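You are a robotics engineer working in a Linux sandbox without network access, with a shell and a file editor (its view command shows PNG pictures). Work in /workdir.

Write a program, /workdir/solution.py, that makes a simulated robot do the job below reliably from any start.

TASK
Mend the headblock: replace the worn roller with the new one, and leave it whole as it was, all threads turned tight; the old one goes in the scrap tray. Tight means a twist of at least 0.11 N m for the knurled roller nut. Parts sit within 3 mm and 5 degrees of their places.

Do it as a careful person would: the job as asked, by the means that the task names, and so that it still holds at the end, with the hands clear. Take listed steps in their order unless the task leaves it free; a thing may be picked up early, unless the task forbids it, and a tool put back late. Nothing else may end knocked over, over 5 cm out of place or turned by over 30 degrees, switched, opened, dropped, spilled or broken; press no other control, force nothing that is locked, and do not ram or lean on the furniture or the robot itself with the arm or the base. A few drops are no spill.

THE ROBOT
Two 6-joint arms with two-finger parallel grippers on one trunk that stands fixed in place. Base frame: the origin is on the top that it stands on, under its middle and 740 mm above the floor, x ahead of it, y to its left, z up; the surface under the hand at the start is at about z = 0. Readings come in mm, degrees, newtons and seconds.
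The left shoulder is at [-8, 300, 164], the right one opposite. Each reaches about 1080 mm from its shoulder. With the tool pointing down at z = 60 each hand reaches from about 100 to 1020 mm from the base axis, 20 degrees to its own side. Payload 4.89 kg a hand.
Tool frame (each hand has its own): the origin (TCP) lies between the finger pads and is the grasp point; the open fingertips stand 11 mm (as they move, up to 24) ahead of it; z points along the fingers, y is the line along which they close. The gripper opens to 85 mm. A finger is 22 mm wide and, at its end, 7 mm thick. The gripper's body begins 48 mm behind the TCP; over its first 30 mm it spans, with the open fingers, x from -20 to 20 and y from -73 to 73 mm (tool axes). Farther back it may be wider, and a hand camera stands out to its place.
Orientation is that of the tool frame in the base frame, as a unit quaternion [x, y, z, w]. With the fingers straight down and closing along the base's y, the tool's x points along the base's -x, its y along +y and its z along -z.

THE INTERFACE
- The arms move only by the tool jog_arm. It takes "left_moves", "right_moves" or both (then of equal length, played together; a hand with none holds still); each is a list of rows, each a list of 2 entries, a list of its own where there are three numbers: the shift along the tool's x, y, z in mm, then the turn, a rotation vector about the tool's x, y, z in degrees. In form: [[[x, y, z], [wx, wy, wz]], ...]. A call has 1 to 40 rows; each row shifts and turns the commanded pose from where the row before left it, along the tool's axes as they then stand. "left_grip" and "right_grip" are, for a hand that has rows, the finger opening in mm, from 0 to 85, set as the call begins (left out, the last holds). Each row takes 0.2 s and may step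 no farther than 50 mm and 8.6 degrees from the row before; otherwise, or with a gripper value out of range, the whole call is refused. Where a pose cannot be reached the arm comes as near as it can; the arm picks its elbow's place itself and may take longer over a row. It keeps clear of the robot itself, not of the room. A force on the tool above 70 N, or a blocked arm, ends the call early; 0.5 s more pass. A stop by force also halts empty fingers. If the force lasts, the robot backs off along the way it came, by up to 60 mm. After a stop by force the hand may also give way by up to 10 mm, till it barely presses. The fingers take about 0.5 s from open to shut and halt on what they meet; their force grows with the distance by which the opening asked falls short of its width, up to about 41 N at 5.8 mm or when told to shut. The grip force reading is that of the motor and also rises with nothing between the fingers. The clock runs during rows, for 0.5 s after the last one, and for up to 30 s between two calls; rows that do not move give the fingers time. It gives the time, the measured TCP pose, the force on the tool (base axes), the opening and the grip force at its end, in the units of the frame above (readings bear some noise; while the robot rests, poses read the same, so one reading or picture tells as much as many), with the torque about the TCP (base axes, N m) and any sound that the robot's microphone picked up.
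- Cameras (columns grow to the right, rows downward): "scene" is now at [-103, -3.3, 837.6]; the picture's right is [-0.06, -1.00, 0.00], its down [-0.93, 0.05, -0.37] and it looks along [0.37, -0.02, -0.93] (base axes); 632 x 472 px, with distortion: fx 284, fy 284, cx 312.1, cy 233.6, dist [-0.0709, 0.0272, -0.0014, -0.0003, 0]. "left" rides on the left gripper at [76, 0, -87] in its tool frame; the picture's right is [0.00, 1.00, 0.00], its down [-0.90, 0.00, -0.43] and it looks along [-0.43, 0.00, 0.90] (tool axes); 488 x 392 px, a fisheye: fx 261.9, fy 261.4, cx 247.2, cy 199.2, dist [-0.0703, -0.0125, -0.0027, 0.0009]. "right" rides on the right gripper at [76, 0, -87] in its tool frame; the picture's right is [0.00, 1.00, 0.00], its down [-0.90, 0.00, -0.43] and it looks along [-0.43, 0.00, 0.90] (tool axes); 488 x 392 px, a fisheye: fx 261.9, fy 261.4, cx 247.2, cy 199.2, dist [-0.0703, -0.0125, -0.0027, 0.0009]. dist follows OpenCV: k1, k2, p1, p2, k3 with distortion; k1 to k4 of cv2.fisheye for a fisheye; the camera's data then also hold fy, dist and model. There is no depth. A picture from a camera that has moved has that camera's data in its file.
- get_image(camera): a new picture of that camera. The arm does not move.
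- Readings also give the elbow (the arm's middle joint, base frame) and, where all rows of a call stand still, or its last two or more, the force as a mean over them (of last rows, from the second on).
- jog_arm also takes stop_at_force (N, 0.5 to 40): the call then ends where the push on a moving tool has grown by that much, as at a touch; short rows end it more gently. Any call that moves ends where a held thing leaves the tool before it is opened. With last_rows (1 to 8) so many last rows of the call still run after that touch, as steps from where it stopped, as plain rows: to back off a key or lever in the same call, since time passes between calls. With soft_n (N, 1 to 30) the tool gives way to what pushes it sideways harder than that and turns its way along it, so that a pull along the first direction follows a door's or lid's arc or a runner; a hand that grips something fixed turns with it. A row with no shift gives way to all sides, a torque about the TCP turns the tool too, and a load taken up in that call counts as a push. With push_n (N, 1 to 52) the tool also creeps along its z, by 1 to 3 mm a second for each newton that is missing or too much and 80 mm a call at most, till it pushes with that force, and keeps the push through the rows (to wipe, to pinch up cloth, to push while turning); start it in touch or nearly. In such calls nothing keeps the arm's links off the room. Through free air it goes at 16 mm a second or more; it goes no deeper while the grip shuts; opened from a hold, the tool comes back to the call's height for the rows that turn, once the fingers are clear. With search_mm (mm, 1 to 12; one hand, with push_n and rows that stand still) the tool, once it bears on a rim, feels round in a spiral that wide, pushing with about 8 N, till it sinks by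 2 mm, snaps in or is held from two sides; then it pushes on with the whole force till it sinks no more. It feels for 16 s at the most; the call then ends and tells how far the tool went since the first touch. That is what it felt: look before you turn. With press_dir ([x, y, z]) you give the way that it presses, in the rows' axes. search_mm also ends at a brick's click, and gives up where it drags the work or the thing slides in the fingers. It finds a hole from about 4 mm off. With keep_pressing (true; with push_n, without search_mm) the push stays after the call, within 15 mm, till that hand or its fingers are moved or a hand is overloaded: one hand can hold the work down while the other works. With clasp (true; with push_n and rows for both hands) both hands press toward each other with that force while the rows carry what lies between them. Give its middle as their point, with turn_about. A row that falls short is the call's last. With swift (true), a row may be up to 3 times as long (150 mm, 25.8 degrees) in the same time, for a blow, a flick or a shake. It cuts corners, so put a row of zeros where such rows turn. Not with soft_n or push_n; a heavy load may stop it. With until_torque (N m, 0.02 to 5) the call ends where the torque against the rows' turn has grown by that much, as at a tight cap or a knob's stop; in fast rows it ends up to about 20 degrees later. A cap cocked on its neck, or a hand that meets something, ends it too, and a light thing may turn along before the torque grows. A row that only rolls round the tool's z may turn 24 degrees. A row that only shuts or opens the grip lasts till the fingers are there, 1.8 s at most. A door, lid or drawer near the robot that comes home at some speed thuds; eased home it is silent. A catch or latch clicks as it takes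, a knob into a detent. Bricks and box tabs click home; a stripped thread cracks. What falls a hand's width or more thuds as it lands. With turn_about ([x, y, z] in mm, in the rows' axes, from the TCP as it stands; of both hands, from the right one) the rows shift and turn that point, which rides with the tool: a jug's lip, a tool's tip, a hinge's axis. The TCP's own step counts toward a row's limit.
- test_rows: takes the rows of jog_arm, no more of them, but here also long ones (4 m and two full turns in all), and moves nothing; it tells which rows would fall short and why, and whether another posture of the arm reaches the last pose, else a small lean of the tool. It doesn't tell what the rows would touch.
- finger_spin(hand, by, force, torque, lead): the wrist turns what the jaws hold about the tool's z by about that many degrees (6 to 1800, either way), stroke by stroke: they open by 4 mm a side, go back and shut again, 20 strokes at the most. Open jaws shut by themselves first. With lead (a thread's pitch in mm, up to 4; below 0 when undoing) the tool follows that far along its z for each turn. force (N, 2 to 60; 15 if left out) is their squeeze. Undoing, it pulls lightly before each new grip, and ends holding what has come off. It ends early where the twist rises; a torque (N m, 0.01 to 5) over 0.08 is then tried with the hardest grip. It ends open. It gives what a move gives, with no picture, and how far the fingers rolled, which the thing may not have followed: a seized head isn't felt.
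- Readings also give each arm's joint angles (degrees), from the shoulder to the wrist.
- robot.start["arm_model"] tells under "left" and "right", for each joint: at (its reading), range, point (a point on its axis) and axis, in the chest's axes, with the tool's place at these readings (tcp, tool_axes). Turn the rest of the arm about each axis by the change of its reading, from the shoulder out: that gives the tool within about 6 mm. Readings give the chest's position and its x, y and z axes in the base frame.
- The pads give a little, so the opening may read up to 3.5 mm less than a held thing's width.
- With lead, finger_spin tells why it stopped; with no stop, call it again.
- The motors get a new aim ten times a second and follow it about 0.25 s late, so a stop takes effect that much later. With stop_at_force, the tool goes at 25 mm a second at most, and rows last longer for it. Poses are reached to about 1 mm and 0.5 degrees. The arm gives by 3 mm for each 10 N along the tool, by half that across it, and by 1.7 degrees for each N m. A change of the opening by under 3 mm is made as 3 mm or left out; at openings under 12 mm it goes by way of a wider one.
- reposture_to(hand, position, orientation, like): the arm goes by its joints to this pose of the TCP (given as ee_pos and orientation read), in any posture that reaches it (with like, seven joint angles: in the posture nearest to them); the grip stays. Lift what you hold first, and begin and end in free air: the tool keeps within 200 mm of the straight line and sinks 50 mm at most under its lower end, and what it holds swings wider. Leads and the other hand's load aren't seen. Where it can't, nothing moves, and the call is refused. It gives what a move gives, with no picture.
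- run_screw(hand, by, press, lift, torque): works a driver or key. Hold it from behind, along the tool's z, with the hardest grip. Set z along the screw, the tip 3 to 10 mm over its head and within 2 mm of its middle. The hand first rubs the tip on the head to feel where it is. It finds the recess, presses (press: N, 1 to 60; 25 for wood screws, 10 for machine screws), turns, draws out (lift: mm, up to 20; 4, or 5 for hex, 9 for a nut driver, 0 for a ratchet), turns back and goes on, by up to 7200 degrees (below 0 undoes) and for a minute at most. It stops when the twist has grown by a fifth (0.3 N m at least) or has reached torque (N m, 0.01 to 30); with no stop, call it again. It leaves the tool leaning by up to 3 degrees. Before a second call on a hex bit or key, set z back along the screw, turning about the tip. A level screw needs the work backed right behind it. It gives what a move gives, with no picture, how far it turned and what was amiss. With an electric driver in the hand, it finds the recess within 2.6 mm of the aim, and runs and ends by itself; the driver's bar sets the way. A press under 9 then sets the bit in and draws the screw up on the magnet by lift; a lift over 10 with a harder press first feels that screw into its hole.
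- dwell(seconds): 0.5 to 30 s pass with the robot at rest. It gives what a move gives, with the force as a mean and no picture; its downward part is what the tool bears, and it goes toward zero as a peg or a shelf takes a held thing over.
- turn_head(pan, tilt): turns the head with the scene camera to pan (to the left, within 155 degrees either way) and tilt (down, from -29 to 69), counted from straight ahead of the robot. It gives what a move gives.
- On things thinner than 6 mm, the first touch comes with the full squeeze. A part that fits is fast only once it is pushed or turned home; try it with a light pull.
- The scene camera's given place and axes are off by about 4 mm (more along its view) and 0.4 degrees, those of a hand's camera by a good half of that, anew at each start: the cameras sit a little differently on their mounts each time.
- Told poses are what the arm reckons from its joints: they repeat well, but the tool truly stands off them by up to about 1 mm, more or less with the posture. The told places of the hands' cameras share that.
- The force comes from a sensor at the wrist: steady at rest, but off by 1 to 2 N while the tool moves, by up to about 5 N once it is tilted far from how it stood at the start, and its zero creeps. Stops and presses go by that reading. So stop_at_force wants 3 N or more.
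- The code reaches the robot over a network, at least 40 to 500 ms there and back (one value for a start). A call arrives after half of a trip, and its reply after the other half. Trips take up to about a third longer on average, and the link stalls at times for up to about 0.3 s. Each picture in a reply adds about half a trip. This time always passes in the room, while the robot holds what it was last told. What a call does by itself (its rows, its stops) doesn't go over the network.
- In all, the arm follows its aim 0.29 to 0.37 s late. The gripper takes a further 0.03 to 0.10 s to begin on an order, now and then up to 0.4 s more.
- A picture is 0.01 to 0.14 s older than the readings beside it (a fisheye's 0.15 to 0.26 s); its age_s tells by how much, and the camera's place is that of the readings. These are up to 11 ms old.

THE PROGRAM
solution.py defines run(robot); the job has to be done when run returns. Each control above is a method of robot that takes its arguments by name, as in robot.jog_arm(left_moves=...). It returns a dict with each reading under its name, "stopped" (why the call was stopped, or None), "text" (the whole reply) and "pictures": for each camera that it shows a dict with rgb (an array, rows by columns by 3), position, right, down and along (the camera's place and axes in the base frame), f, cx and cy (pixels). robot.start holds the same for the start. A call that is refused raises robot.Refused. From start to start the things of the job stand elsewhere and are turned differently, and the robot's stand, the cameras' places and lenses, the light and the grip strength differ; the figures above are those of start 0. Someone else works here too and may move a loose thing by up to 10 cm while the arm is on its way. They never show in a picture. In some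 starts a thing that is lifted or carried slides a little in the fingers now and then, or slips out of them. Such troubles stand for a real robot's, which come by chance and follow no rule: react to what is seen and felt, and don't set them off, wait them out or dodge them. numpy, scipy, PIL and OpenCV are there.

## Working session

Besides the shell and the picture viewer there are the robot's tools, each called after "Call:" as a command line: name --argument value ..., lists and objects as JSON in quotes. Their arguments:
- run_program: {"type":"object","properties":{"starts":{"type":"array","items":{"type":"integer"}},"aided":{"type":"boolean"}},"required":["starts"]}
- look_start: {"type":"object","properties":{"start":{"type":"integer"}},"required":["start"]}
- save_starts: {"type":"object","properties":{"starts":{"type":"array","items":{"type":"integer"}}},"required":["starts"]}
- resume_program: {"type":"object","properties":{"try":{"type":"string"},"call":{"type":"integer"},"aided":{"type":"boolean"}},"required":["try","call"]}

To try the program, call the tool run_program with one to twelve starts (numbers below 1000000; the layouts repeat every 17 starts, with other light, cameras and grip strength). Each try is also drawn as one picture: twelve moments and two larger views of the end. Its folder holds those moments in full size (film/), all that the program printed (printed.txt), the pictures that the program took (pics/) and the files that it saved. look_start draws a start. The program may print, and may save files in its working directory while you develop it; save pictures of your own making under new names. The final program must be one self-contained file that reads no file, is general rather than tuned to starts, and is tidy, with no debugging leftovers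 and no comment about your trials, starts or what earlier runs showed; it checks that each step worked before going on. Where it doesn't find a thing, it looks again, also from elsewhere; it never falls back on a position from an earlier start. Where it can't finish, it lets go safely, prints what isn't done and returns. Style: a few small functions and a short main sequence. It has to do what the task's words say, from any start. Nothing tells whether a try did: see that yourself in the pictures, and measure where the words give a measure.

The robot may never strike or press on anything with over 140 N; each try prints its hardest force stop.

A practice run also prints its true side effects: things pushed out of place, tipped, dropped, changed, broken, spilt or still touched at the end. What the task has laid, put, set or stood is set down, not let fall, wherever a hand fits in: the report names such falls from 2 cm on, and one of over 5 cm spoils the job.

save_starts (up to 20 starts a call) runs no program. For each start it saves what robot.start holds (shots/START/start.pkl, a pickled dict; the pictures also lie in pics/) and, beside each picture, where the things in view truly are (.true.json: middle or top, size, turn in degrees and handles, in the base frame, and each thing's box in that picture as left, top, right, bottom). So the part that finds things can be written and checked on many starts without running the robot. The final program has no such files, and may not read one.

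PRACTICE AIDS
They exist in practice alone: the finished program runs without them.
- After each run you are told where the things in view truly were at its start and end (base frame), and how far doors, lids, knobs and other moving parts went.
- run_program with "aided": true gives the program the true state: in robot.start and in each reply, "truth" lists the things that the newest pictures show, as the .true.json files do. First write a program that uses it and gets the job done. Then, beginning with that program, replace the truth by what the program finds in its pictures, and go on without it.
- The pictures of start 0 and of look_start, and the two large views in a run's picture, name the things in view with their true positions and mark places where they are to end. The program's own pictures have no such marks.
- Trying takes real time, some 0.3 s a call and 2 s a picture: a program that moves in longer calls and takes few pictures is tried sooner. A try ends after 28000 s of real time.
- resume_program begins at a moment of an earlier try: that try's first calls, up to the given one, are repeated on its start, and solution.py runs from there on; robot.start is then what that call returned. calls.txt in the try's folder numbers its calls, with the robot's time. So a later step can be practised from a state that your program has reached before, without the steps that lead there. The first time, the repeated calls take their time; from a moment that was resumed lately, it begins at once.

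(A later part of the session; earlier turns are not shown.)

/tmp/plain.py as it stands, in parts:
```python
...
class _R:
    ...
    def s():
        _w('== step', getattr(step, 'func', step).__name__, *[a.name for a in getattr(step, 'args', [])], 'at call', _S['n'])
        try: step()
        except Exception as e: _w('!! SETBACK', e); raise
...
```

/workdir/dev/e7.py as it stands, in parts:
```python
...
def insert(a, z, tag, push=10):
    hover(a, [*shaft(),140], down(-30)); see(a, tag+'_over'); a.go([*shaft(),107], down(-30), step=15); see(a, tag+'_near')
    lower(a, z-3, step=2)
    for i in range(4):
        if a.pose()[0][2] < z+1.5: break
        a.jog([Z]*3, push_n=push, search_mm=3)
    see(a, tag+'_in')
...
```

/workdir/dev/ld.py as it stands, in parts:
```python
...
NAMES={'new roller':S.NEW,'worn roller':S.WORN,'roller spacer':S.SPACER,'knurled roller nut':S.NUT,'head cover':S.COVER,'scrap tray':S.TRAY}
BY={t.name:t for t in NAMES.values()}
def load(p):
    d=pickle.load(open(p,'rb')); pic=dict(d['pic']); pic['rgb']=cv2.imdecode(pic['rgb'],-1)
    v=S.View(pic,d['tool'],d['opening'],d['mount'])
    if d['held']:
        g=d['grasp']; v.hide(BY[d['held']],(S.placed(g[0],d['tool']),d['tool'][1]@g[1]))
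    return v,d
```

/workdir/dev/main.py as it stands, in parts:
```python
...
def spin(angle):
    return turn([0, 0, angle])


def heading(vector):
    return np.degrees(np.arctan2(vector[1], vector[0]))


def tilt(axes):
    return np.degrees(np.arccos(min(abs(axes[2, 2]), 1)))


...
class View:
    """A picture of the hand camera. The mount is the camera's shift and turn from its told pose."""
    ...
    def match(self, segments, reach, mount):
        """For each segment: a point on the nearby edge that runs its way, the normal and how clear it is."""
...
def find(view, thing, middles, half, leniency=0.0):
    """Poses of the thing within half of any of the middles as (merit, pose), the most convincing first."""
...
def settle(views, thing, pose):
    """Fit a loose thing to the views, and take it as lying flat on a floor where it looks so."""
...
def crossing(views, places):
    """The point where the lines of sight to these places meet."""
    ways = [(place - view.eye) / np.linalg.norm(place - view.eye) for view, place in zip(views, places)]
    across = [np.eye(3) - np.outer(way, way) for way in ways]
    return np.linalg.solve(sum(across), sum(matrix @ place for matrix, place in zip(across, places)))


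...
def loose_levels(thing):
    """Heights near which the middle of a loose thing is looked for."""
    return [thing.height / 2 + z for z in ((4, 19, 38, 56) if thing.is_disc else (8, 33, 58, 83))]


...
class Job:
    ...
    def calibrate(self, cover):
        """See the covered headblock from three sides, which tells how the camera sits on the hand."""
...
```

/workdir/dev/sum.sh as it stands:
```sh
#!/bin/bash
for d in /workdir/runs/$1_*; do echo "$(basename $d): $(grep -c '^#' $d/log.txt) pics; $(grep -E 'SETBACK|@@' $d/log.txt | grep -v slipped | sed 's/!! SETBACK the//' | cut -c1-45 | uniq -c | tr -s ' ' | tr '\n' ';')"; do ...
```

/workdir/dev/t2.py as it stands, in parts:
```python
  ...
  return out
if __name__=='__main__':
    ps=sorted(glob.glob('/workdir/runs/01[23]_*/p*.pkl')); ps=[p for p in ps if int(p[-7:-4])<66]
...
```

```bash
cd /workdir && sed -n 180,222p runs/020_start107/calls.txt | tr '\n' ';' ; ls runs/020_start107/pics | grep png | tail -14 | tr '\n' ' '; cat dev/pv.py
```

```text
180 821.4 s jog_arm;181 821.7 s get_image;182 825.3 s jog_arm;183 825.6 s get_image;184 830.9 s jog_arm;185 831.2 s get_image;186 842.6 s jog_arm;187 843.0 s get_image;188 846.4 s jog_arm;189 846.7 s get_image;190 849.1 s jog_arm;191 850.5 s jog_arm;192 855.3 s jog_arm;193 858.1 s jog_arm;194 860.1 s jog_arm;195 862.4 s jog_arm;196 865.5 s jog_arm;197 870.1 s jog_arm;198 870.4 s get_image;199 875.2 s jog_arm;200 875.5 s get_image;201 879.2 s jog_arm;202 879.5 s get_image;203 881.7 s jog_arm;204 883.1 s jog_arm;205 888.5 s jog_arm;206 891.1 s jog_arm;207 893.2 s jog_arm;208 895.8 s jog_arm;209 900.9 s jog_arm;210 901.2 s get_image;211 903.5 s jog_arm;212 905.3 s jog_arm;213 908.5 s jog_arm;214 910.5 s jog_arm;215 912.8 s jog_arm;216 914.8 s jog_arm;217 916.0 s jog_arm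;218 916.2 s get_image;219 917.8 s jog_arm;220 919.0 s jog_arm;221 923.5 s jog_arm;190_left.png 198_left.png 210_left.png 212_left.png 214_left.png 217_left.png 219_left.png 221_left.png 223_left.png 233_left.png 235_left.png 237_left.png 245_left.png 254_left.png import sys; sys.path.insert(0,'/workdir/dev')
from geo import *
ims=[]
for a in sys.argv[2:]:
    run,ids=a.split(':')
    for i in ids.split(','):
        im=cv2.imdecode(pickle.load(open('/workdir/runs/%s/p%03d.pkl'%(run,int(i)),'rb'))['pic']['rgb'],-1); cv2.putText(im,run[-4:]+' p'+i,(4,12),0,0.45,(255,255,0),1); ims.append(im)
sheet(ims,int(sys.argv[1]),'/workdir/v/a.png')
```

```bash
cd /workdir && python3 - <<'E'
import cv2,numpy as np,json
d='runs/020_start107/pics/'
ims=[]
for n in (214,217,219,221,223,233,235,237,245):
    im=cv2.imread(d+'%d_left.png'%n)
    j=json.load(open(d+'%d_left.json'%n))
    cv2.putText(im,'%d %s'%(n,np.round(j['position']).astype(int)),(4,14),0,0.5,(255,255,0),1); ims.append(im)
cv2.imwrite('v/a.png',np.vstack([np.hstack(ims[i:i+3]) for i in (0,3,6)]))
E
```

```text
(no output)
```

View /workdir/v/a.png

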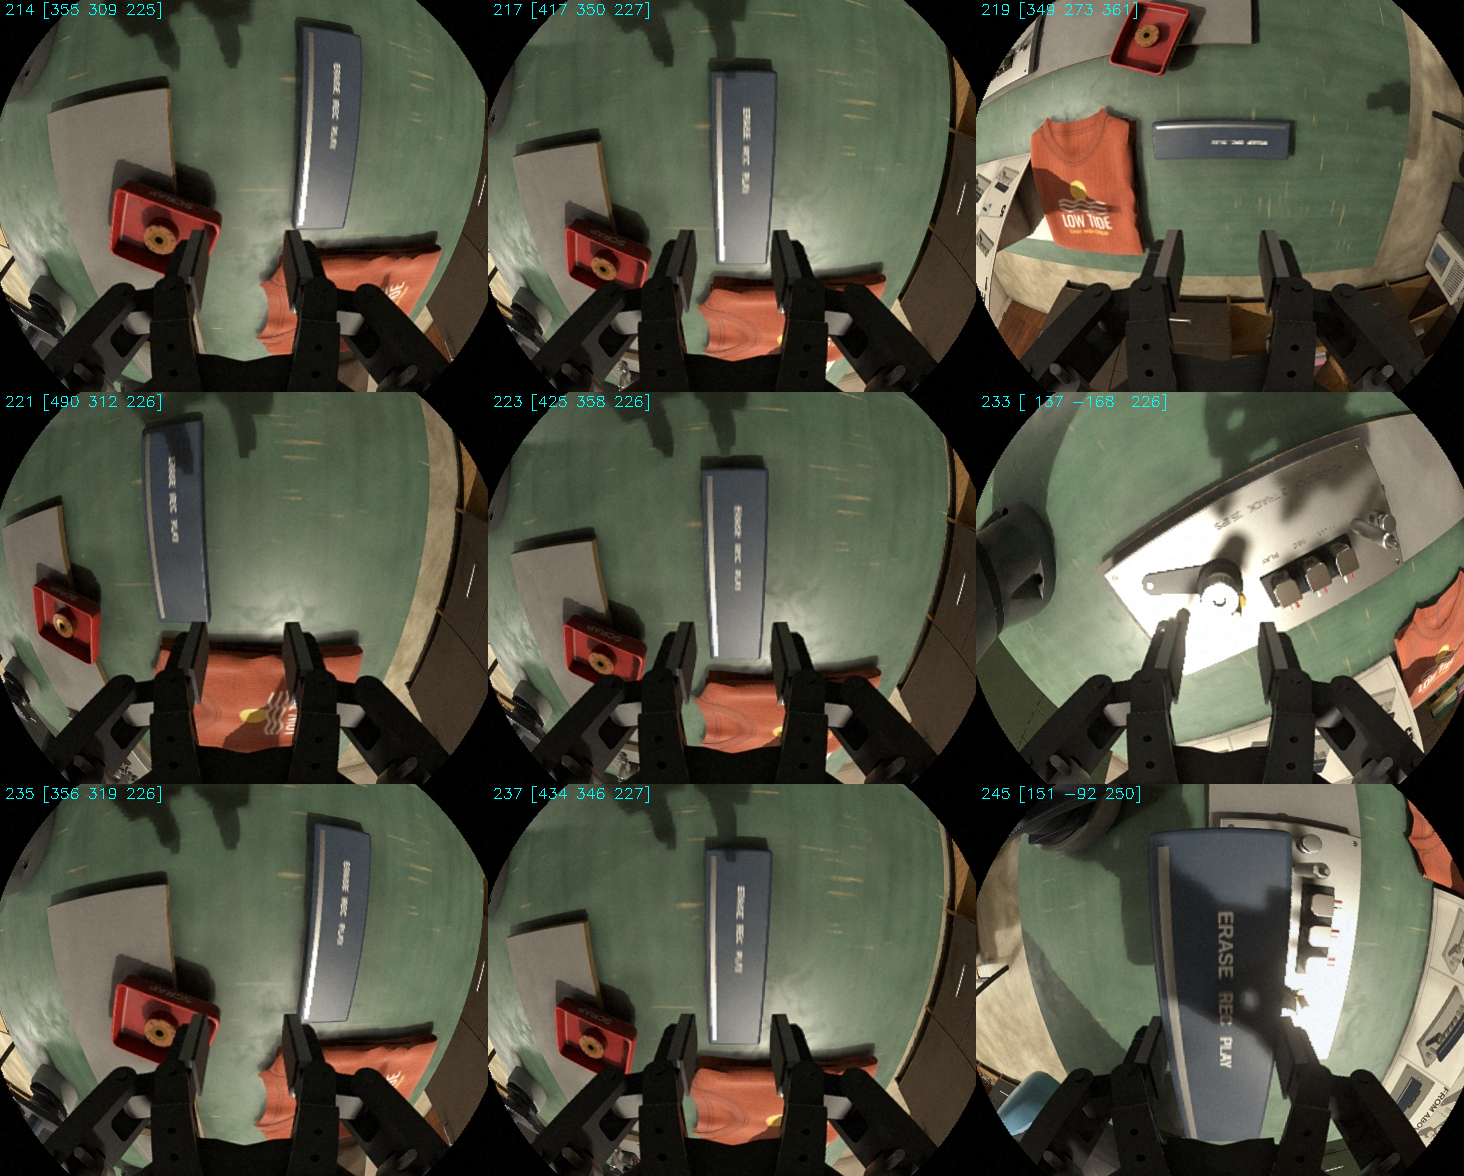

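```bash
cd /workdir && cat runs/020_start107/pics/214_left.json | cut -c1-700; echo; cat dev/ld.py; ls runs/020_start107/pics | grep png | head -12 | tr '\n' ' '
```

```text
{"position": [354.9, 309.2, 224.8], "right": [1.0, 0.0008, -0.0057], "down": [0.0032, -0.9012, 0.4335], "along": [-0.0047, -0.4335, -0.9012], "f": 261.9, "cx": 247.2, "cy": 199.2, "fy": 261.4, "dist": [-0.0703, -0.0125, -0.0027, 0.0009], "model": "fisheye", "age_s": 0.246}

import sys,glob,pickle,cv2,numpy as np; sys.path.insert(0,'/workdir/dev')
import main as S
NAMES={'new roller':S.NEW,'worn roller':S.WORN,'roller spacer':S.SPACER,'knurled roller nut':S.NUT,'head cover':S.COVER,'scrap tray':S.TRAY}
BY={t.name:t for t in NAMES.values()}
def load(p):
    d=pickle.load(open(p,'rb')); pic=dict(d['pic']); pic['rgb']=cv2.imdecode(pic['rgb'],-1)
    v=S.View(pic,d['tool'],d['opening'],d['mount'])
    if d['held']:
        g=d['grasp']; v.hide(BY[d['held']],(S.placed(g[0],d['tool']),d['tool'][1]@g[1]))
    return v,d
000_left.png 000_right.png 000_scene.png 005_left.png 008_left.png 010_left.png 013_left.png 016_left.png 019_left.png 029_left.png 041_left.png 059_left.png 
```

```bash
cd /workdir && cat > dev/ld2.py <<'E'
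import sys,json,cv2,numpy as np; sys.path.insert(0,'/workdir/dev')
import main as S
def load2(run,n,opening,mount=np.zeros(6)):
    d='/workdir/runs/%s/pics/%03d_left'%(run,n)
    pic=json.load(open(d+'.json')); pic['rgb']=cv2.imread(d+'.png')[...,::-1].copy()
    C=np.array([pic[k] for k in('right','down','along')]).T
    a=np.arcsin(0.43); Ct=np.array([[0,1,0],[-np.cos(a),0,-np.sin(a)],[-np.sin(a),0,np.cos(a)]]).T
    R=C@Ct.T; p=np.array(pic['position'])-R@[76,0,-87]
    return S.View(pic,(p,R),opening,mount)
def calib(run,ids):
    class H:
        def __init__(s): s.ids=list(ids); s.mount=np.zeros(6); s.gate=None
        def look(s,p,y): return load2(run,s.ids.pop(0),85)
    j=S.Job.__new__(S.Job); j.hand=H(); j.poses={}
    v=load2(run,ids[0],85)
    ok=j.calibrate((v.tool[0],np.eye(3)))
    return ok,j
E
python3 - <<'E'
import sys; sys.path.insert(0,'/workdir/dev')
from ld2 import *
np.set_printoptions(precision=2,suppress=True)
run='020_start107'
ok,j=calib(run,(8,10,13)); m=j.hand.mount; print(ok,m,j.poses[S.HEADBLOCK][0])
for pair,guess in (((214,217),(425,273)),((221,223),(420,275)),((235,237),(425,280))):
    views,places=[],[]; place=np.r_[guess,8.]
    for n in pair:
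        v=load2(run,n,39 if n<230 else 39,m); views.append(v)
        middles=[place]+[[*place[:2],z] for z in S.loose_levels(S.COVER) if not places]
        found=S.find(v,S.COVER,middles,45)
        print(n,[(round(s,2),p[0],round(S.heading(p[1][:,0])),round(S.tilt(p[1]),1)) for s,p in found])
        if not found: break
        place,axes=max(found,key=lambda h:h[0]-0.005*np.linalg.norm((h[1][0]-place)[:2]))[1]; places.append(place)
    else:
        x=S.crossing(views,places); c,p=S.settle(views,S.COVER,(x,axes)); print('  cross',x,'settle',round(c,2),p[0],S.heading(p[1][:,0]),S.tilt(p[1]))
E
```

```text
True [ 1.33 -1.88 -0.92 -0.04  0.    0.01] [ 213.23 -168.52   33.2 ]
214 [(np.float64(0.76), array([418.21, 274.02,  27.14]), 0, np.float64(10.4))]
217 [(np.float64(0.7), array([424.65, 282.13,  14.44]), 0, np.float64(7.3))]
  cross [427.09 271.53  -6.97] settle 0.53 [428.73 272.01  -7.85] -0.3525871614356753 0.0
221 [(np.float64(0.75), array([425.62, 280.28,   8.37]), 0, np.float64(2.1))]
223 [(np.float64(0.79), array([425.09, 270.5 ,  11.57]), 0, np.float64(3.1)), (np.float64(0.61), array([380.51, 270.48,   8.59]), 180, np.float64(4.7))]
  cross [427.71 279.61  25.49] settle 0.51 [427.04 281.78  21.4 ] -0.1657404000157216 5.73273732373771
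235 [(np.float64(0.75), array([434.83, 269.95,   9.58]), -1, np.float64(0.7))]
237 [(np.float64(0.76), array([435.  , 270.06,  11.57]), -1, np.float64(4.1)), (np.float64(0.58), array([390.97, 270.92,  10.93]), 179, np.float64(4.3)), (np.float64(0.58), array([435.6 , 310.88,  13.47]), -1, np.float64(7.4))]
  cross [434.92 269.68   9.67] settle 0.74 [435.39 270.26   8.  ] -1.2715095196210686 0.0
```

```bash
cd /workdir && cat dev/wrap.py | head -90; ls runs | tr '\n' ' '; ls dev
```

```text
# ---- practice logging (not part of the final program)
import pickle as _pk, time as _t, traceback as _tb
_log = open('log.txt', 'w')
def _w(*a): print(*a, file=_log, flush=True)
def _f(v, n=1): return ','.join('%.*f' % (n, x) for x in np.ravel(v))
_S = dict(n=0, pic=0, truth={}, job=None)
_N = {'new roller': 'new roller', 'worn roller': 'worn roller', 'spacer': 'roller spacer', 'nut': 'knurled roller nut', 'cover': 'head cover', 'tray': 'scrap tray', 'headblock': 'headblock', 'covered headblock': 'headblock'}
class _R:
    def __init__(s, r): s._r = r; s.start = r.start; s.Refused = r.Refused
    def __getattr__(s, name):
        def call(**k):
            _S['n'] += 1
            r = getattr(s._r, name)(**k)
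            if name == 'get_image':
                t = r.get('truth', []); t = t['things'] if isinstance(t, dict) else t
                _S['truth'] = {o['name']: o for o in t if 'centre' in o}; _S['pic'] += 1
                h = _S['job'].hand; p = dict(r['pictures']['left']); p['rgb'] = cv2.imencode('.png', p['rgb'])[1]
                _pk.dump(dict(pic=p, tool=h.pose, opening=h.opening, mount=h.mount, truth=_S['truth'], held=h.held and h.held.name, grasp=h.grasp), open('p%03d.pkl' % _S['pic'], 'wb'))
                _w('#%d p%d' % (_S['n'], _S['pic']), _f(h.pose[0], 0), 'yaw %.0f' % h.angles()[0])
            elif 'left_ee_pos' in r:
                ex = [l[:150] for l in r['text'].split('\n') if not l.startswith(('left', 'right', 'time', 'chest', 'head pan', 'stops so far'))]
                o = {a: b for a, b in k.items() if not a.endswith('moves') and a != 'hand'}
                _w('  #%d %s' % (_S['n'], name[:3]), 't%.0f' % r['time_s'], _f(r['left_ee_pos']), 'F', _f(r['left_force'], 0), 'w%.1f' % r['left_grip_width'], ' '.join('%s=%.3g' % (a[:6], b) for a, b in o.items()), *ex)
            return r
        return call
def _d(thing, pose):
    t = _S['truth'].get(_N[thing.name])
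    return '%s tilt %.1f hd %.1f' % (_f(pose[0]), tilt(pose[1]), heading(pose[1][:, 0])) + (' err %s T%s' % (_f(pose[0] - t['centre']), t['tilt']) if t else '')
_fit = fit
def fit(views, thing, pose, slack, *a, **k):
    r = _fit(views, thing, pose, slack, *a, **k)
    import sys; who = sys._getframe(1).f_code.co_name
    if who not in ('check_grasp',) and (who != 'find' or r[0] > 0.35): _w('    fit', who, thing.name, 'q%.2f' % r[0], _d(thing, r[1]), _f(r[2], 2) if a else '')
    if who == 'check_grasp': _S['gq'] = max(_S.get('gq', 0), r[0])
    return r
_cg = Hand.check_grasp
def _check(self, view):
    _S['gq'] = 0; _cg(self, view); _w('    grasp', self.held.name, 'q%.2f' % _S['gq'], _f(self.grasp[0]), 'tilt %.1f' % tilt(self.grasp[1]), 'SLID' if self.slid else '')
Hand.check_grasp = _check
_persist = Job.persist
def _p(self, step):
    _S['job'] = self
    def s():
        _w('== step', getattr(step, 'func', step).__name__, *[a.name for a in getattr(step, 'args', [])], 'at call', _S['n'])
        try: step()
        except Exception as e: _w('!! SETBACK', e); raise
    return _persist(self, s)
Job.persist = _p
_run = run
def run(robot):
    t = _t.process_time(); _run(_R(robot)); _w('cpu %.0f' % (_t.process_time() - t), 'pics', _S['pic'])
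002_start15 003_start1 004_start1 005_start1 006_start1 007_start1 008_start17 008_start19 008_start20 008_start21 008_start22 008_start30 009_start19 010_start19 010_start20 010_start30 011_start20 012_start25 012_start31 012_start33 013_start34 013_start35 013_start36 013_start38 013_start39 013_start40 013_start41 013_start43 013_start44 013_start45 013_start46 013_start48 014_start35 015_start35 016_start35 016_start38 016_start54 016_start58 016_start59 016_start64 016_start66 016_start67 017_start68 017_start70 017_start73 017_start78 017_start80 017_start84 018_start70 018_start73 018_start84 018_start86 018_start88 018_start89 019_start35 020_start102 020_start103 020_start104 020_start105 020_start106 020_start107 base.py
core.py
e1.py
e2.py
e3.py
e4.py
e5.py
e6.py
e7.py
ed.py
geo.py
h5.py
inj.py
ld.py
ld2.py
lg.sh
main.py
mont.py
mounts.pkl
pv.py
show.py
sum.sh
t1.pkl
t1.py
t1b.py
t1c.pkl
t1c.py
t1d.py
t1e.py
t1f.py
t2.py
t3.py
t4.py
t5.py
t6.py
t7.py
tv.py
wrap.py
x1.py
```

```bash
cd /workdir && cat > dev/m1.py <<'E'
import sys,re,glob,pickle; sys.path.insert(0,'/workdir/dev')
from ld import *
from multiprocessing import Pool
TN={v.name:k for k,v in NAMES.items()}
jobs=[]
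for d in sorted(glob.glob('/workdir/runs/01[2-8]_*')):
    pics=[]; seen=set()
    try: L=open(d+'/log.txt').read().split('\n')
    except: continue
    for l in L:
        m=re.match(r'#\d+ p(\d+)',l)
        if m: pics.append(int(m[1]))
        m=re.match(r'\s+fit settle (new roller|worn roller|spacer|nut|cover|tray) ',l)
        if m and pics[-1] not in seen:
            seen.add(pics[-1]); jobs.append((d,pics[-2],pics[-1],m[1]))
def work(j):
    d,a,b,name=j; th=BY[name]
    v,dd=load('%s/p%03d.pkl'%(d,b)); t=dd['truth'].get(TN[name])
    if t is None or np.linalg.norm((v.tool[0]-t['centre'])[:2])>40: return None
    place=np.array(t['centre'],float)+[2,-2,0]; res=[]
    for n in (a,b):
        v,_=load('%s/p%03d.pkl'%(d,n))
        middles=[place]+[[*place[:2],z] for z in S.loose_levels(th) if not res]
        f=S.find(v,th,middles,45)
        if not f: return None
        pose=max(f,key=lambda h:h[0]-0.005*np.linalg.norm((h[1][0]-place)[:2]))[1]; place=pose[0]; res.append(pose)
    return j,res,t
if __name__=='__main__':
    cv2.setNumThreads(1)
    print(len(jobs))
    with Pool(2) as p: out=[r for r in p.map(work,jobs,4) if r]
    pickle.dump(out,open('/workdir/dev/m1.pkl','wb')); print(len(out))
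E
OMP_NUM_THREADS=1 OPENBLAS_NUM_THREADS=1 timeout 570 python3 dev/m1.py
```

```text
376
290
```

Call:
run_program --starts '[108,109,110,111,112,113]' --aided false

```text
start 108: the program ran to its end; ended at 748 s after 177 calls; force stops 0; side effects: none; picture: runs/021_start108/film.png
truly, at the start (base frame, mm): new roller middle [205.0, 105.0, 23.0], turned -163.0 degrees; head cover middle [213.0, -170.0, 95.0], turned -90.0 degrees; worn roller middle [203.0, -208.0, 46.0], turned -90.0 degrees; scrap tray top [210.0, 200.0, 19.0], turned 31.0 degrees; headblock leaflet middle [461.0, -372.0, 133.0], turned -91.0 degrees; crew t-shirt middle [509.0, 40.0, 11.0], its own corners (two of the hem, then the upper outer ends) [[389.0, 16.0, 11.0], [389.0, 83.0, 8.0], [480.0, 112.0, 9.0], [477.0, -33.0, 11.0]], the middle of its top edge [385.0, 39.0, 7.0], 26% lying open; headblock middle [215.0, -170.0, 56.0], turned -90.0 degrees
truly, at the end (base frame, mm): new roller middle [203.0, -207.0, 46.0], turned -133.0 degrees; head cover middle [213.0, -168.0, 95.0], turned -90.0 degrees; worn roller middle [209.0, 199.0, 27.0], turned -148.0 degrees; scrap tray top [210.0, 200.0, 19.0], turned 31.0 degrees; scrap tray middle [210.0, 200.0, 28.0], turned 31.0 degrees; headblock board middle [215.0, 0.0, 8.0], turned -90.0 degrees; crew t-shirt middle [509.0, 40.0, 11.0], its own corners (two of the hem, then the upper outer ends) [[389.0, 16.0, 11.0], [389.0, 83.0, 8.0], [480.0, 112.0, 9.0], [477.0, -33.0, 11.0]], the middle of its top edge [385.0, 39.0, 7.0], 26% lying open; headblock middle [215.0, -168.0, 56.0], turned -90.0 degrees
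The headblock is mended.

start 109: the program ran to its end; ended at 730 s after 177 calls; force stops 0; side effects: none; picture: runs/021_start109/film.png
truly, at the start (base frame, mm): new roller middle [248.0, 17.0, 23.0], turned 100.0 degrees; head cover middle [213.0, -170.0, 95.0], turned -90.0 degrees; worn roller middle [203.0, -208.0, 46.0], turned -90.0 degrees; scrap tray top [190.0, 236.0, 19.0], turned 70.0 degrees; headblock leaflet middle [455.0, -305.0, 133.0], turned -90.0 degrees; crew t-shirt middle [509.0, 40.0, 11.0], its own corners (two of the hem, then the upper outer ends) [[389.0, 16.0, 11.0], [389.0, 83.0, 8.0], [480.0, 112.0, 9.0], [477.0, -33.0, 11.0]], the middle of its top edge [385.0, 39.0, 7.0], 26% lying open; headblock middle [215.0, -170.0, 56.0], turned -90.0 degrees; headblock board middle [215.0, 0.0, 8.0], turned -90.0 degrees
truly, at the end (base frame, mm): new roller middle [202.0, -208.0, 46.0], turned 130.0 degrees; head cover middle [212.0, -170.0, 95.0], turned -90.0 degrees; worn roller middle [189.0, 239.0, 27.0], turned -114.0 degrees; scrap tray top [190.0, 236.0, 19.0], turned 70.0 degrees; scrap tray middle [190.0, 236.0, 28.0], turned 70.0 degrees; headblock board middle [215.0, 0.0, 8.0], turned -90.0 degrees; crew t-shirt middle [509.0, 40.0, 11.0], its own corners (two of the hem, then the upper outer ends) [[389.0, 16.0, 11.0], [389.0, 83.0, 8.0], [480.0, 112.0, 9.0], [477.0, -33.0, 11.0]], the middle of its top edge [385.0, 39.0, 7.0], 26% lying open; headblock middle [214.0, -170.0, 56.0], turned -90.0 degrees
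The headblock is mended.

start 110: the program ran to its end; ended at 868 s after 215 calls; force stops 0; side effects: none; picture: runs/021_start110/film.png
truly, at the start (base frame, mm): new roller middle [119.0, -61.0, 17.0], turned -89.0 degrees; roller spacer middle [203.0, -258.0, 59.0], turned -90.0 degrees; knurled roller nut middle [203.0, -258.0, 70.0], turned -90.0 degrees; head cover middle [213.0, -220.0, 95.0], turned -90.0 degrees; worn roller middle [203.0, -258.0, 46.0], turned -90.0 degrees; scrap tray top [215.0, 195.0, 19.0], turned -90.0 degrees; crew t-shirt middle [509.0, -10.0, 11.0], its own corners (two of the hem, then the upper outer ends) [[389.0, -34.0, 11.0], [389.0, 33.0, 8.0], [480.0, 62.0, 9.0], [477.0, -83.0, 11.0]], the middle of its top edge [385.0, -11.0, 7.0], 26% lying open; headblock middle [215.0, -220.0, 56.0], turned -90.0 degrees; headblock leaflet middle [477.0, -365.0, 133.0], turned -86.0 degrees; headblock board middle [215.0, -50.0, 8.0], turned -90.0 degrees; scrap tray middle [215.0, 195.0, 28.0], turned -90.0 degrees
truly, at the end (base frame, mm): new roller middle [202.0, -257.0, 46.0], turned -48.0 degrees; roller spacer middle [203.0, -256.0, 59.0], turned -119.0 degrees; knurled roller nut middle [203.0, -256.0, 70.0], turned -106.0 degrees; head cover middle [213.0, -218.0, 95.0], turned -90.0 degrees; worn roller middle [214.0, 195.0, 27.0], turned -150.0 degrees; scrap tray top [215.0, 195.0, 19.0], turned -90.0 degrees; scrap tray middle [215.0, 195.0, 28.0], turned -90.0 degrees; headblock board middle [215.0, -50.0, 8.0], turned -90.0 degrees; crew t-shirt middle [509.0, -10.0, 11.0], its own corners (two of the hem, then the upper outer ends) [[389.0, -34.0, 11.0], [389.0, 33.0, 8.0], [480.0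, 62.0, 9.0], [477.0, -83.0, 11.0]], the middle of its top edge [385.0, -11.0, 7.0], 26% lying open; headblock middle [215.0, -218.0, 56.0], turned -90.0 degrees
Setback: the fingers did not close on the nut
The headblock is mended.

start 111: the program ran to its end; ended at 786 s after 177 calls; force stops 0; side effects: none; picture: runs/021_start111/film.png
truly, at the start (base frame, mm): new roller middle [310.0, 144.0, 23.0], turned 153.0 degrees; roller spacer middle [253.0, -258.0, 59.0], turned -90.0 degrees; knurled roller nut middle [253.0, -258.0, 70.0], turned -90.0 degrees; head cover middle [263.0, -220.0, 95.0], turned -90.0 degrees; worn roller middle [253.0, -258.0, 46.0], turned -90.0 degrees; scrap tray top [240.0, -4.0, 19.0], turned 52.0 degrees; headblock board middle [265.0, -50.0, 8.0], turned -90.0 degrees; scrap tray middle [240.0, -4.0, 28.0], turned 52.0 degrees; headblock leaflet middle [596.0, -349.0, 133.0], turned -84.0 degrees; crew t-shirt middle [559.0, -10.0, 11.0], its own corners (two of the hem, then the upper outer ends) [[439.0, -34.0, 11.0], [439.0, 33.0, 8.0], [530.0, 62.0, 9.0], [527.0, -83.0, 11.0]], the middle of its top edge [435.0, -11.0, 7.0], 26% lying open; headblock middle [265.0, -220.0, 56.0], turned -90.0 degrees
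truly, at the end (base frame, mm): new roller middle [253.0, -257.0, 46.0], turned -177.0 degrees; roller spacer middle [253.0, -257.0, 59.0], turned -120.0 degrees; knurled roller nut middle [253.0, -257.0, 70.0], turned -113.0 degrees; head cover middle [263.0, -219.0, 95.0], turned -90.0 degrees; worn roller middle [240.0, -4.0, 27.0], turned -149.0 degrees; scrap tray top [240.0, -4.0, 19.0], turned 52.0 degrees; scrap tray middle [240.0, -4.0, 28.0], turned 52.0 degrees; headblock board middle [265.0, -50.0, 8.0], turned -90.0 degrees; crew t-shirt middle [559.0, -10.0, 11.0], its own corners (two of the hem, then the upper outer ends) [[439.0, -34.0, 11.0], [439.0, 33.0, 8.0], [530.0, 62.0, 9.0], [527.0, -83.0, 11.0]], the middle of its top edge [435.0, -11.0, 7.0], 26% lying open; headblock middle [265.0, -219.0, 56.0], turned -90.0 degrees
The headblock is mended.

start 112: the program ran to its end; ended at 787 s after 194 calls; force stops 0; side effects: none; picture: runs/021_start112/film.png
truly, at the start (base frame, mm): new roller middle [268.0, 41.0, 23.0], turned 60.0 degrees; roller spacer middle [203.0, -208.0, 59.0], turned -90.0 degrees; knurled roller nut middle [203.0, -208.0, 70.0], turned -90.0 degrees; head cover middle [213.0, -170.0, 95.0], turned -90.0 degrees; worn roller middle [203.0, -208.0, 46.0], turned -90.0 degrees; scrap tray top [208.0, 146.0, 19.0], turned -90.0 degrees; headblock leaflet middle [515.0, -313.0, 133.0], turned -77.0 degrees; crew t-shirt middle [509.0, 40.0, 11.0], its own corners (two of the hem, then the upper outer ends) [[389.0, 16.0, 11.0], [389.0, 83.0, 8.0], [480.0, 112.0, 9.0], [477.0, -33.0, 11.0]], the middle of its top edge [385.0, 39.0, 7.0], 26% lying open; headblock board middle [215.0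, 0.0, 8.0], turned -90.0 degrees; headblock middle [215.0, -170.0, 56.0], turned -90.0 degrees; scrap tray middle [208.0, 146.0, 28.0], turned -90.0 degrees
truly, at the end (base frame, mm): new roller middle [202.0, -208.0, 46.0], turned 90.0 degrees; roller spacer middle [202.0, -208.0, 59.0], turned -122.0 degrees; knurled roller nut middle [202.0, -208.0, 70.0], turned -119.0 degrees; head cover middle [212.0, -170.0, 95.0], turned -90.0 degrees; worn roller middle [207.0, 148.0, 27.0], turned -147.0 degrees; scrap tray top [208.0, 146.0, 19.0], turned -90.0 degrees; scrap tray middle [208.0, 146.0, 28.0], turned -90.0 degrees; headblock board middle [215.0, 0.0, 8.0], turned -90.0 degrees; crew t-shirt middle [509.0, 40.0, 11.0], its own corners (two of the hem, then the upper outer ends) [[389.0, 16.0, 11.0], [389.0, 83.0, 8.0], [480.0, 112.0, 9.0], [477.0, -33.0, 11.0]], the middle of its top edge [385.0, 39.0, 7.0], 26% lying open; headblock middle [214.0, -170.0, 56.0], turned -90.0 degrees
Setback: the fingers did not close on the cover
The headblock is mended.

start 113: the program ran to its end; ended at 728 s after 183 calls; force stops 0; side effects: none; picture: runs/021_start113/film.png
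truly, at the start (base frame, mm): new roller middle [284.0, 109.0, 23.0], turned 135.0 degrees; head cover middle [213.0, -170.0, 95.0], turned -90.0 degrees; worn roller middle [203.0, -208.0, 46.0], turned -90.0 degrees; scrap tray top [167.0, 86.0, 19.0], turned -150.0 degrees; crew t-shirt middle [509.0, 40.0, 11.0], its own corners (two of the hem, then the upper outer ends) [[389.0, 16.0, 11.0], [389.0, 83.0, 8.0], [480.0, 112.0, 9.0], [477.0, -33.0, 11.0]], the middle of its top edge [385.0, 39.0, 7.0], 26% lying open; headblock leaflet middle [430.0, -355.0, 133.0], turned -86.0 degrees; headblock board middle [215.0, 0.0, 8.0], turned -90.0 degrees; headblock middle [215.0, -170.0, 56.0], turned -90.0 degrees; scrap tray middle [167.0, 86.0, 28.0], turned -150.0 degrees
truly, at the end (base frame, mm): new roller middle [202.0, -207.0, 46.0], turned 164.0 degrees; head cover middle [213.0, -169.0, 95.0], turned -90.0 degrees; worn roller middle [167.0, 87.0, 27.0], turned -149.0 degrees; scrap tray top [167.0, 86.0, 19.0], turned -150.0 degrees; scrap tray middle [167.0, 86.0, 28.0], turned -150.0 degrees; headblock board middle [215.0, 0.0, 8.0], turned -90.0 degrees; crew t-shirt middle [509.0, 40.0, 11.0], its own corners (two of the hem, then the upper outer ends) [[389.0, 16.0, 11.0], [389.0, 83.0, 8.0], [480.0, 112.0, 9.0], [477.0, -33.0, 11.0]], the middle of its top edge [385.0, 39.0, 7.0], 26% lying open; headblock middle [215.0, -169.0, 56.0], turned -90.0 degrees
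The headblock is mended.
```

```bash
cd /workdir && for r in 021_start110 021_start112; do echo $r; python3 - $r <<'E'
import sys,glob,json,numpy as np
for p in sorted(glob.glob('/workdir/runs/%s/pics/*_left.json'%sys.argv[1])):
    j=json.load(open(p)); print(p[-13:-10]+':%d,%d,%d'%tuple(j['position']),end=' ')
print()
E
done; grep -n finger_spin runs/021_start110/calls.txt | tr '\n' ' '
```

```text
021_start110
000:399,-4,366 005:200,-148,361 008:213,-293,247 010:136,-217,246 013:213,-141,246 016:324,250,362 019:214,-141,251 029:401,292,223 039:139,-217,228 055:314,393,227 063:135,-218,224 072:498,253,224 080:201,132,362 083:285,231,226 085:218,273,226 087:138,-217,225 096:284,233,227 098:219,272,227 106:286,233,225 108:219,274,225 110:286,232,226 112:215,272,226 114:201,130,361 117:193,-19,226 119:120,15,226 128:496,332,225 135:426,291,226 137:497,338,225 146:138,-216,228 154:138,-216,226 156:427,213,226 158:497,254,226 167:137,-216,227 174:138,-217,226 176:385,355,225 178:314,392,226 188:385,354,226 190:268,351,225 192:239,317,362 195:446,407,226 197:376,446,226 205:137,-215,225 221:138,-216,226 223:138,-215,226 225:472,251,228 227:403,290,226 236:152,-140,252 244:214,-140,252 
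021_start112
000:399,-4,365 005:200,-151,361 008:215,-251,247 010:139,-176,246 013:215,-100,246 016:322,286,362 019:215,-98,252 029:407,337,228 039:140,-174,227 054:497,299,227 062:140,-176,225 071:336,482,224 079:201,127,361 082:279,178,226 084:213,217,227 086:140,-174,226 095:281,178,226 097:212,218,226 104:279,178,226 106:211,219,226 109:278,178,227 111:208,220,225 113:199,128,361 115:199,73,226 118:270,113,226 126:138,-173,227 134:139,-173,226 136:407,444,227 138:338,482,227 147:139,-174,225 155:138,-173,226 157:430,257,227 159:500,298,226 168:139,-174,225 179:138,-173,226 181:138,-172,225 184:475,298,226 186:407,339,226 195:136,-170,226 197:478,299,227 199:330,264,361 202:420,335,226 204:490,377,225 212:151,-96,249 220:214,-97,251 
34:34 160.3 s finger_spin 35:35 222.5 s finger_spin 36:36 282.6 s finger_spin 186:186 724.2 s finger_spin 187:187 786.9 s finger_spin 188:188 812.1 s finger_spin 
```

```bash
cd /workdir && cat > dev/pv2.py <<'E'
import sys,cv2,numpy as np,json
ims=[]; nc=int(sys.argv[1])
for a in sys.argv[2:]:
    run,ids=a.split(':')
    for n in ids.split(','):
        d='/workdir/runs/%s/pics/%03d_left'%(run,int(n)); im=cv2.imread(d+'.png'); j=json.load(open(d+'.json'))
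        cv2.putText(im,'%s %s %s'%(run[-3:],n,np.round(j['position']).astype(int)),(4,14),0,0.5,(255,255,0),1); ims.append(im)
while len(ims)%nc: ims.append(ims[0]*0)
cv2.imwrite('/workdir/v/a.png',np.vstack([np.hstack(ims[i:i+nc]) for i in range(0,len(ims),nc)]))
E
python3 dev/pv2.py 3 021_start110:176,178,188,192,197 021_start112:184,186,197,204
```

```text
(no output)
```

View /workdir/v/a.png

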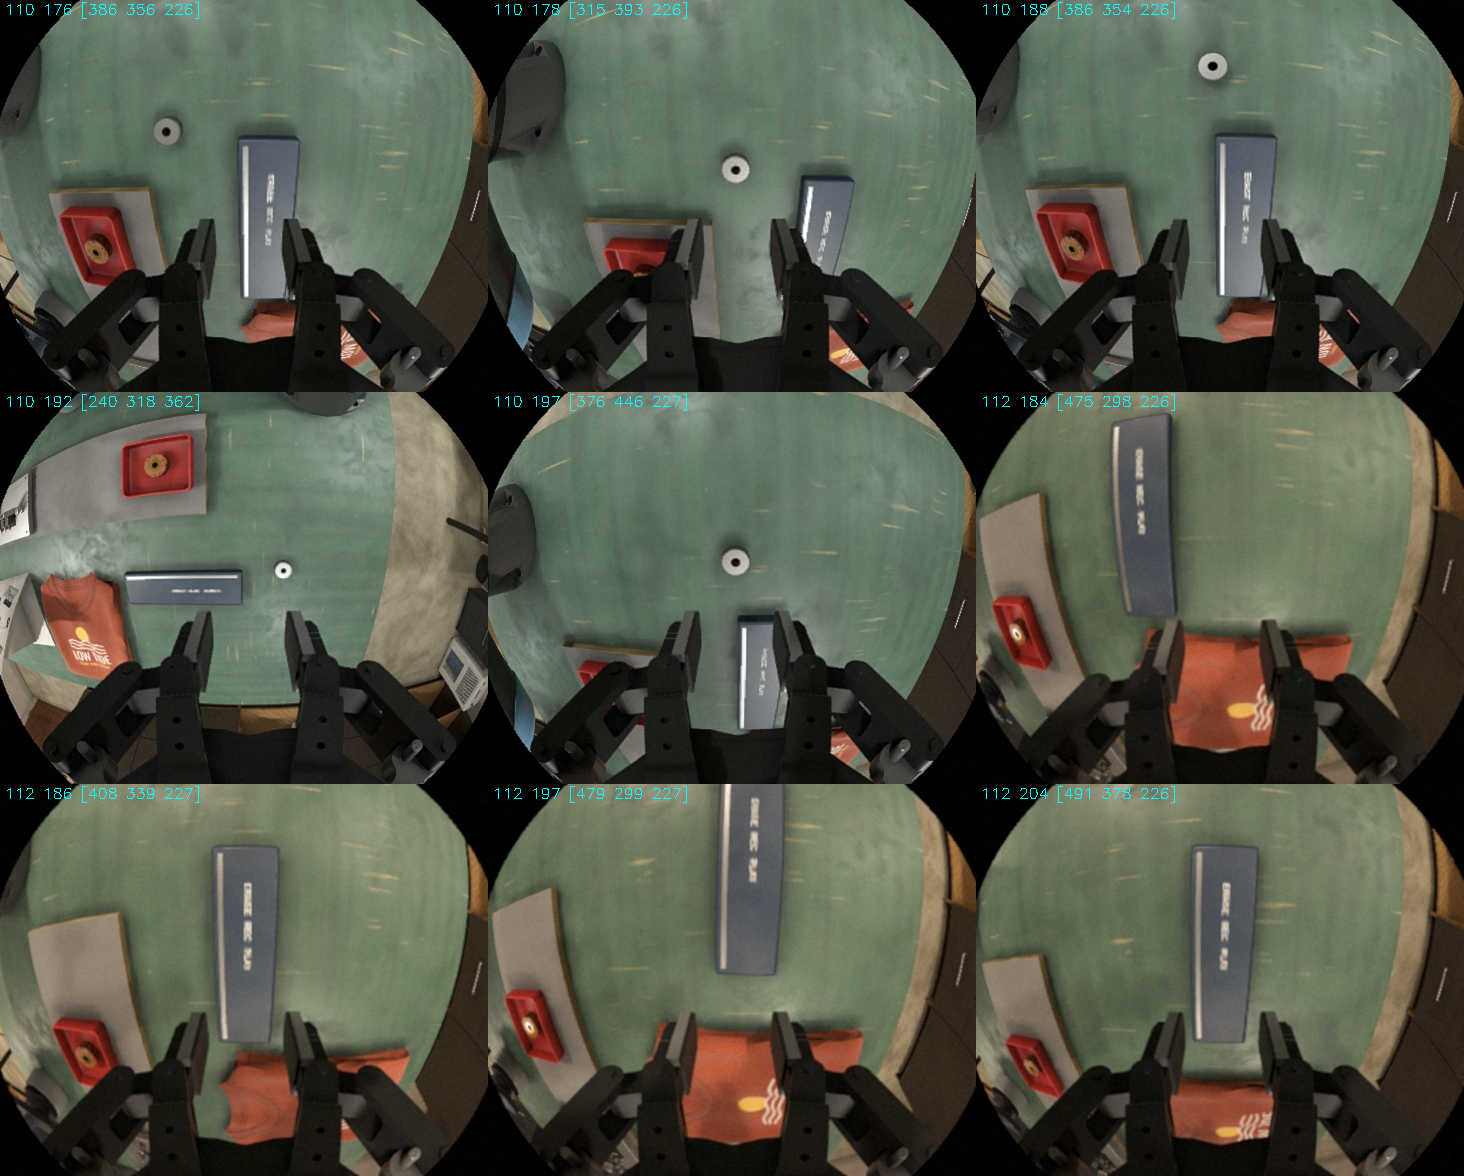

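```bash
cd /workdir && cat > dev/m2.py <<'E'
import sys,re,glob,pickle,time; sys.path.insert(0,'/workdir/dev')
from ld import *
from multiprocessing import Pool
def starts(views,th,poses):
    out=[(S.crossing(views,[p[0] for p in poses]),poses[-1][1])]
    for v,(p,ax) in zip(views,poses):
        z=min((f+th.height/2 for f in S.FLOORS),key=lambda z:abs(z-p[2]))
        out.append((p,ax))
        out.append((v.eye+(p-v.eye)*(z-v.eye[2])/(p[2]-v.eye[2]),S.spin(S.heading(ax[:,0]))))
    return out
def work(r):
    (d,a,b,name),poses,t=r; th=BY[name]
    views=[load('%s/p%03d.pkl'%(d,n))[0] for n in (a,b)]
    return r,[S.settle(views,th,s) for s in starts(views,th,poses)]
if __name__=='__main__':
    cv2.setNumThreads(1); t=time.time()
    with Pool(2) as p: out=p.map(work,pickle.load(open('/workdir/dev/m1.pkl','rb')),4)
    pickle.dump(out,open('/workdir/dev/m2.pkl','wb')); print(time.time()-t)
E
OMP_NUM_THREADS=1 OPENBLAS_NUM_THREADS=1 timeout 570 python3 dev/m2.py
cat > dev/m3.py <<'E'
import sys,pickle; sys.path.insert(0,'/workdir/dev')
from ld import *
out=pickle.load(open('/workdir/dev/m2.pkl','rb'))
np.set_printoptions(precision=1,suppress=True)
from collections import defaultdict
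E=defaultdict(list)
for ((d,a,b,name),poses,t),res in out:
    c=np.array(t['centre'])
    errs=[np.linalg.norm(p[0]-c) for _,p in res]; q=[r[0] for r in res]
    pick={'old':0,'all':int(np.argmax(q)),'024':[0,2,4][int(np.argmax([q[i] for i in (0,2,4)]))],'013':[0,1,3][int(np.argmax([q[i] for i in (0,1,3)]))]}
    for k,i in pick.items(): E[name,k].append(errs[i])
    if max(errs[i] for i in pick.values())>3.5 and len({round(errs[i]) for i in pick.values()})>1: print(d[-11:],b,name,'T',t['tilt'],np.array(errs),np.round(np.array(q)*100))
for k,v in sorted(E.items()): v=np.array(v); print(k,len(v),'med %.1f >3.5: %d >6: %d'%(np.median(v),(v>3.5).sum(),(v>6).sum()))
E
python3 dev/m3.py
```

```text
47.17676758766174
012_start25 15 tray T 0 [2.1 2.1 2.1 3.7 3.7] [73. 72. 72. 79. 79.]
013_start35 18 tray T 0 [1.8 1.8 1.8 3.4 3.5] [70. 70. 71. 74. 74.]
013_start35 23 tray T 0 [1.7 1.6 1.6 4.  4. ] [70. 70. 70. 70. 70.]
013_start35 28 tray T 0 [1.8 1.8 1.7 3.9 3.9] [68. 68. 68. 72. 72.]
013_start35 33 tray T 0 [1.7 1.6 1.6 4.2 4.2] [70. 70. 70. 70. 70.]
013_start35 43 tray T 0 [1.4 2.5 1.7 4.2 4.2] [65. 74. 68. 69. 69.]
013_start40 22 tray T 0 [2.4 4.6 4.6 2.4 3.1] [54. 69. 69. 61. 66.]
013_start44 15 tray T 0 [1.  1.  1.  1.  4.2] [63. 63. 63. 63. 68.]
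013_start44 17 tray T 0 [2.5 5.7 2.5 3.5 3.6] [70. 67. 70. 70. 70.]
016_start38 15 tray T 0 [2.2 2.2 2.2 2.2 5.4] [66. 66. 66. 66. 71.]
016_start64 21 tray T 0 [1.9 1.8 1.8 4.5 4.6] [71. 71. 71. 73. 73.]
016_start66 19 tray T 0 [2.  1.7 1.7 5.5 5.5] [59. 65. 66. 66. 66.]
016_start66 21 tray T 0 [2.1 2.  2.  3.4 5.3] [68. 67. 67. 73. 68.]
017_start78 21 tray T 0 [1.3 1.3 1.3 3.6 3.6] [65. 65. 65. 69. 69.]
018_start86 17 tray T 0 [17.   2.3  2.3 16.7 16.7] [42. 71. 71. 50. 50.]
018_start86 24 tray T 0 [3.5 1.5 1.5 3.5 3.5] [81. 68. 68. 81. 81.]
018_start86 39 tray T 0 [30.9  2.   2.  31.1 31.6] [48. 75. 75. 39. 29.]
018_start86 56 tray T 0 [33.7  2.7  2.7 31.2 31.2] [51. 73. 73. 38. 38.]
018_start86 77 cover T 0 [3.9 3.9 3.9 1.7 1.7] [74. 74. 74. 77. 77.]
018_start89 36 tray T 0 [2.3 3.8 5.2 2.3 5.1] [63. 66. 67. 63. 68.]
('cover', '013') 41 med 1.8 >3.5: 0 >6: 0
('cover', '024') 41 med 1.8 >3.5: 0 >6: 0
('cover', 'all') 41 med 1.8 >3.5: 0 >6: 0
('cover', 'old') 41 med 1.8 >3.5: 1 >6: 0
('new roller', '013') 39 med 1.6 >3.5: 0 >6: 0
('new roller', '024') 39 med 1.6 >3.5: 0 >6: 0
('new roller', 'all') 39 med 1.6 >3.5: 0 >6: 0
('new roller', 'old') 39 med 1.6 >3.5: 0 >6: 0
('nut', '013') 44 med 1.7 >3.5: 2 >6: 2
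('nut', '024') 44 med 1.7 >3.5: 2 >6: 2
('nut', 'all') 44 med 1.7 >3.5: 2 >6: 2
('nut', 'old') 44 med 1.7 >3.5: 2 >6: 2
('spacer', '013') 43 med 1.8 >3.5: 0 >6: 0
('spacer', '024') 43 med 1.8 >3.5: 0 >6: 0
('spacer', 'all') 43 med 1.8 >3.5: 0 >6: 0
('spacer', 'old') 43 med 1.8 >3.5: 0 >6: 0
('tray', '013') 77 med 2.4 >3.5: 15 >6: 0
('tray', '024') 77 med 2.5 >3.5: 20 >6: 0
('tray', 'all') 77 med 2.5 >3.5: 17 >6: 0
('tray', 'old') 77 med 2.1 >3.5: 8 >6: 3
('worn roller', '013') 46 med 1.2 >3.5: 2 >6: 0
('worn roller', '024') 46 med 1.2 >3.5: 2 >6: 0
('worn roller', 'all') 46 med 1.2 >3.5: 2 >6: 0
('worn roller', 'old') 46 med 1.2 >3.5: 2 >6: 0
```

```bash
cd /workdir && python3 - <<'E'
import sys; sys.path.insert(0,'/workdir/dev')
from ld2 import *
from m2 import starts
np.set_printoptions(precision=1,suppress=True)
run='020_start107'
ok,j=calib(run,(8,10,13)); m=j.hand.mount
for pair,guess in (((214,217),(425,273)),((221,223),(420,275)),((235,237),(425,280))):
    views,poses=[],[]; place=np.r_[guess,8.]
    for n in pair:
        v=load2(run,n,39,m); views.append(v)
        middles=[place]+[[*place[:2],z] for z in S.loose_levels(S.COVER) if not poses]
        found=S.find(v,S.COVER,middles,45)
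        pose=max(found,key=lambda h:h[0]-0.005*np.linalg.norm((h[1][0]-place)[:2]))[1]; place=pose[0]; poses.append(pose)
    for s in starts(views,S.COVER,poses):
        c,p=S.settle(views,S.COVER,s); print(pair,s[0],'->',round(c,2),p[0],round(S.tilt(p[1]),1))
E
```

```text
(214, 217) [427.1 271.5  -7. ] -> 0.53 [428.7 272.   -7.9] 0.0
(214, 217) [418.2 274.   27.1] -> 0.56 [420.8 276.4  20.3] 6.9
(214, 217) [418.3 274.   27. ] -> 0.41 [419.1 276.9  21.2] 5.6
(214, 217) [424.6 282.1  14.4] -> 0.53 [423.8 282.   16.6] 13.4
(214, 217) [424.9 280.1   8. ] -> 0.68 [425.4 279.8   8. ] 0.0
(221, 223) [427.7 279.6  25.5] -> 0.51 [427.  281.8  21.4] 5.7
(221, 223) [425.6 280.3   8.4] -> 0.7 [425.4 282.8   8. ] 0.0
(221, 223) [425.5 280.2   8. ] -> 0.7 [425.4 282.8   8. ] 0.0
(221, 223) [425.1 270.5  11.6] -> 0.76 [425.4 270.7   8. ] 0.0
(221, 223) [425.1 269.1   8. ] -> 0.76 [425.4 270.7   8. ] 0.0
(235, 237) [434.9 269.7   9.7] -> 0.74 [435.4 270.3   8. ] 0.0
(235, 237) [434.8 269.9   9.6] -> 0.74 [435.4 270.3   8. ] 0.0
(235, 237) [435.4 269.6   8. ] -> 0.74 [435.4 270.3   8. ] 0.0
(235, 237) [435.  270.1  11.6] -> 0.74 [435.4 270.3   8. ] 0.0
(235, 237) [435.  268.8   8. ] -> 0.74 [435.4 270.3   8. ] 0.0
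```

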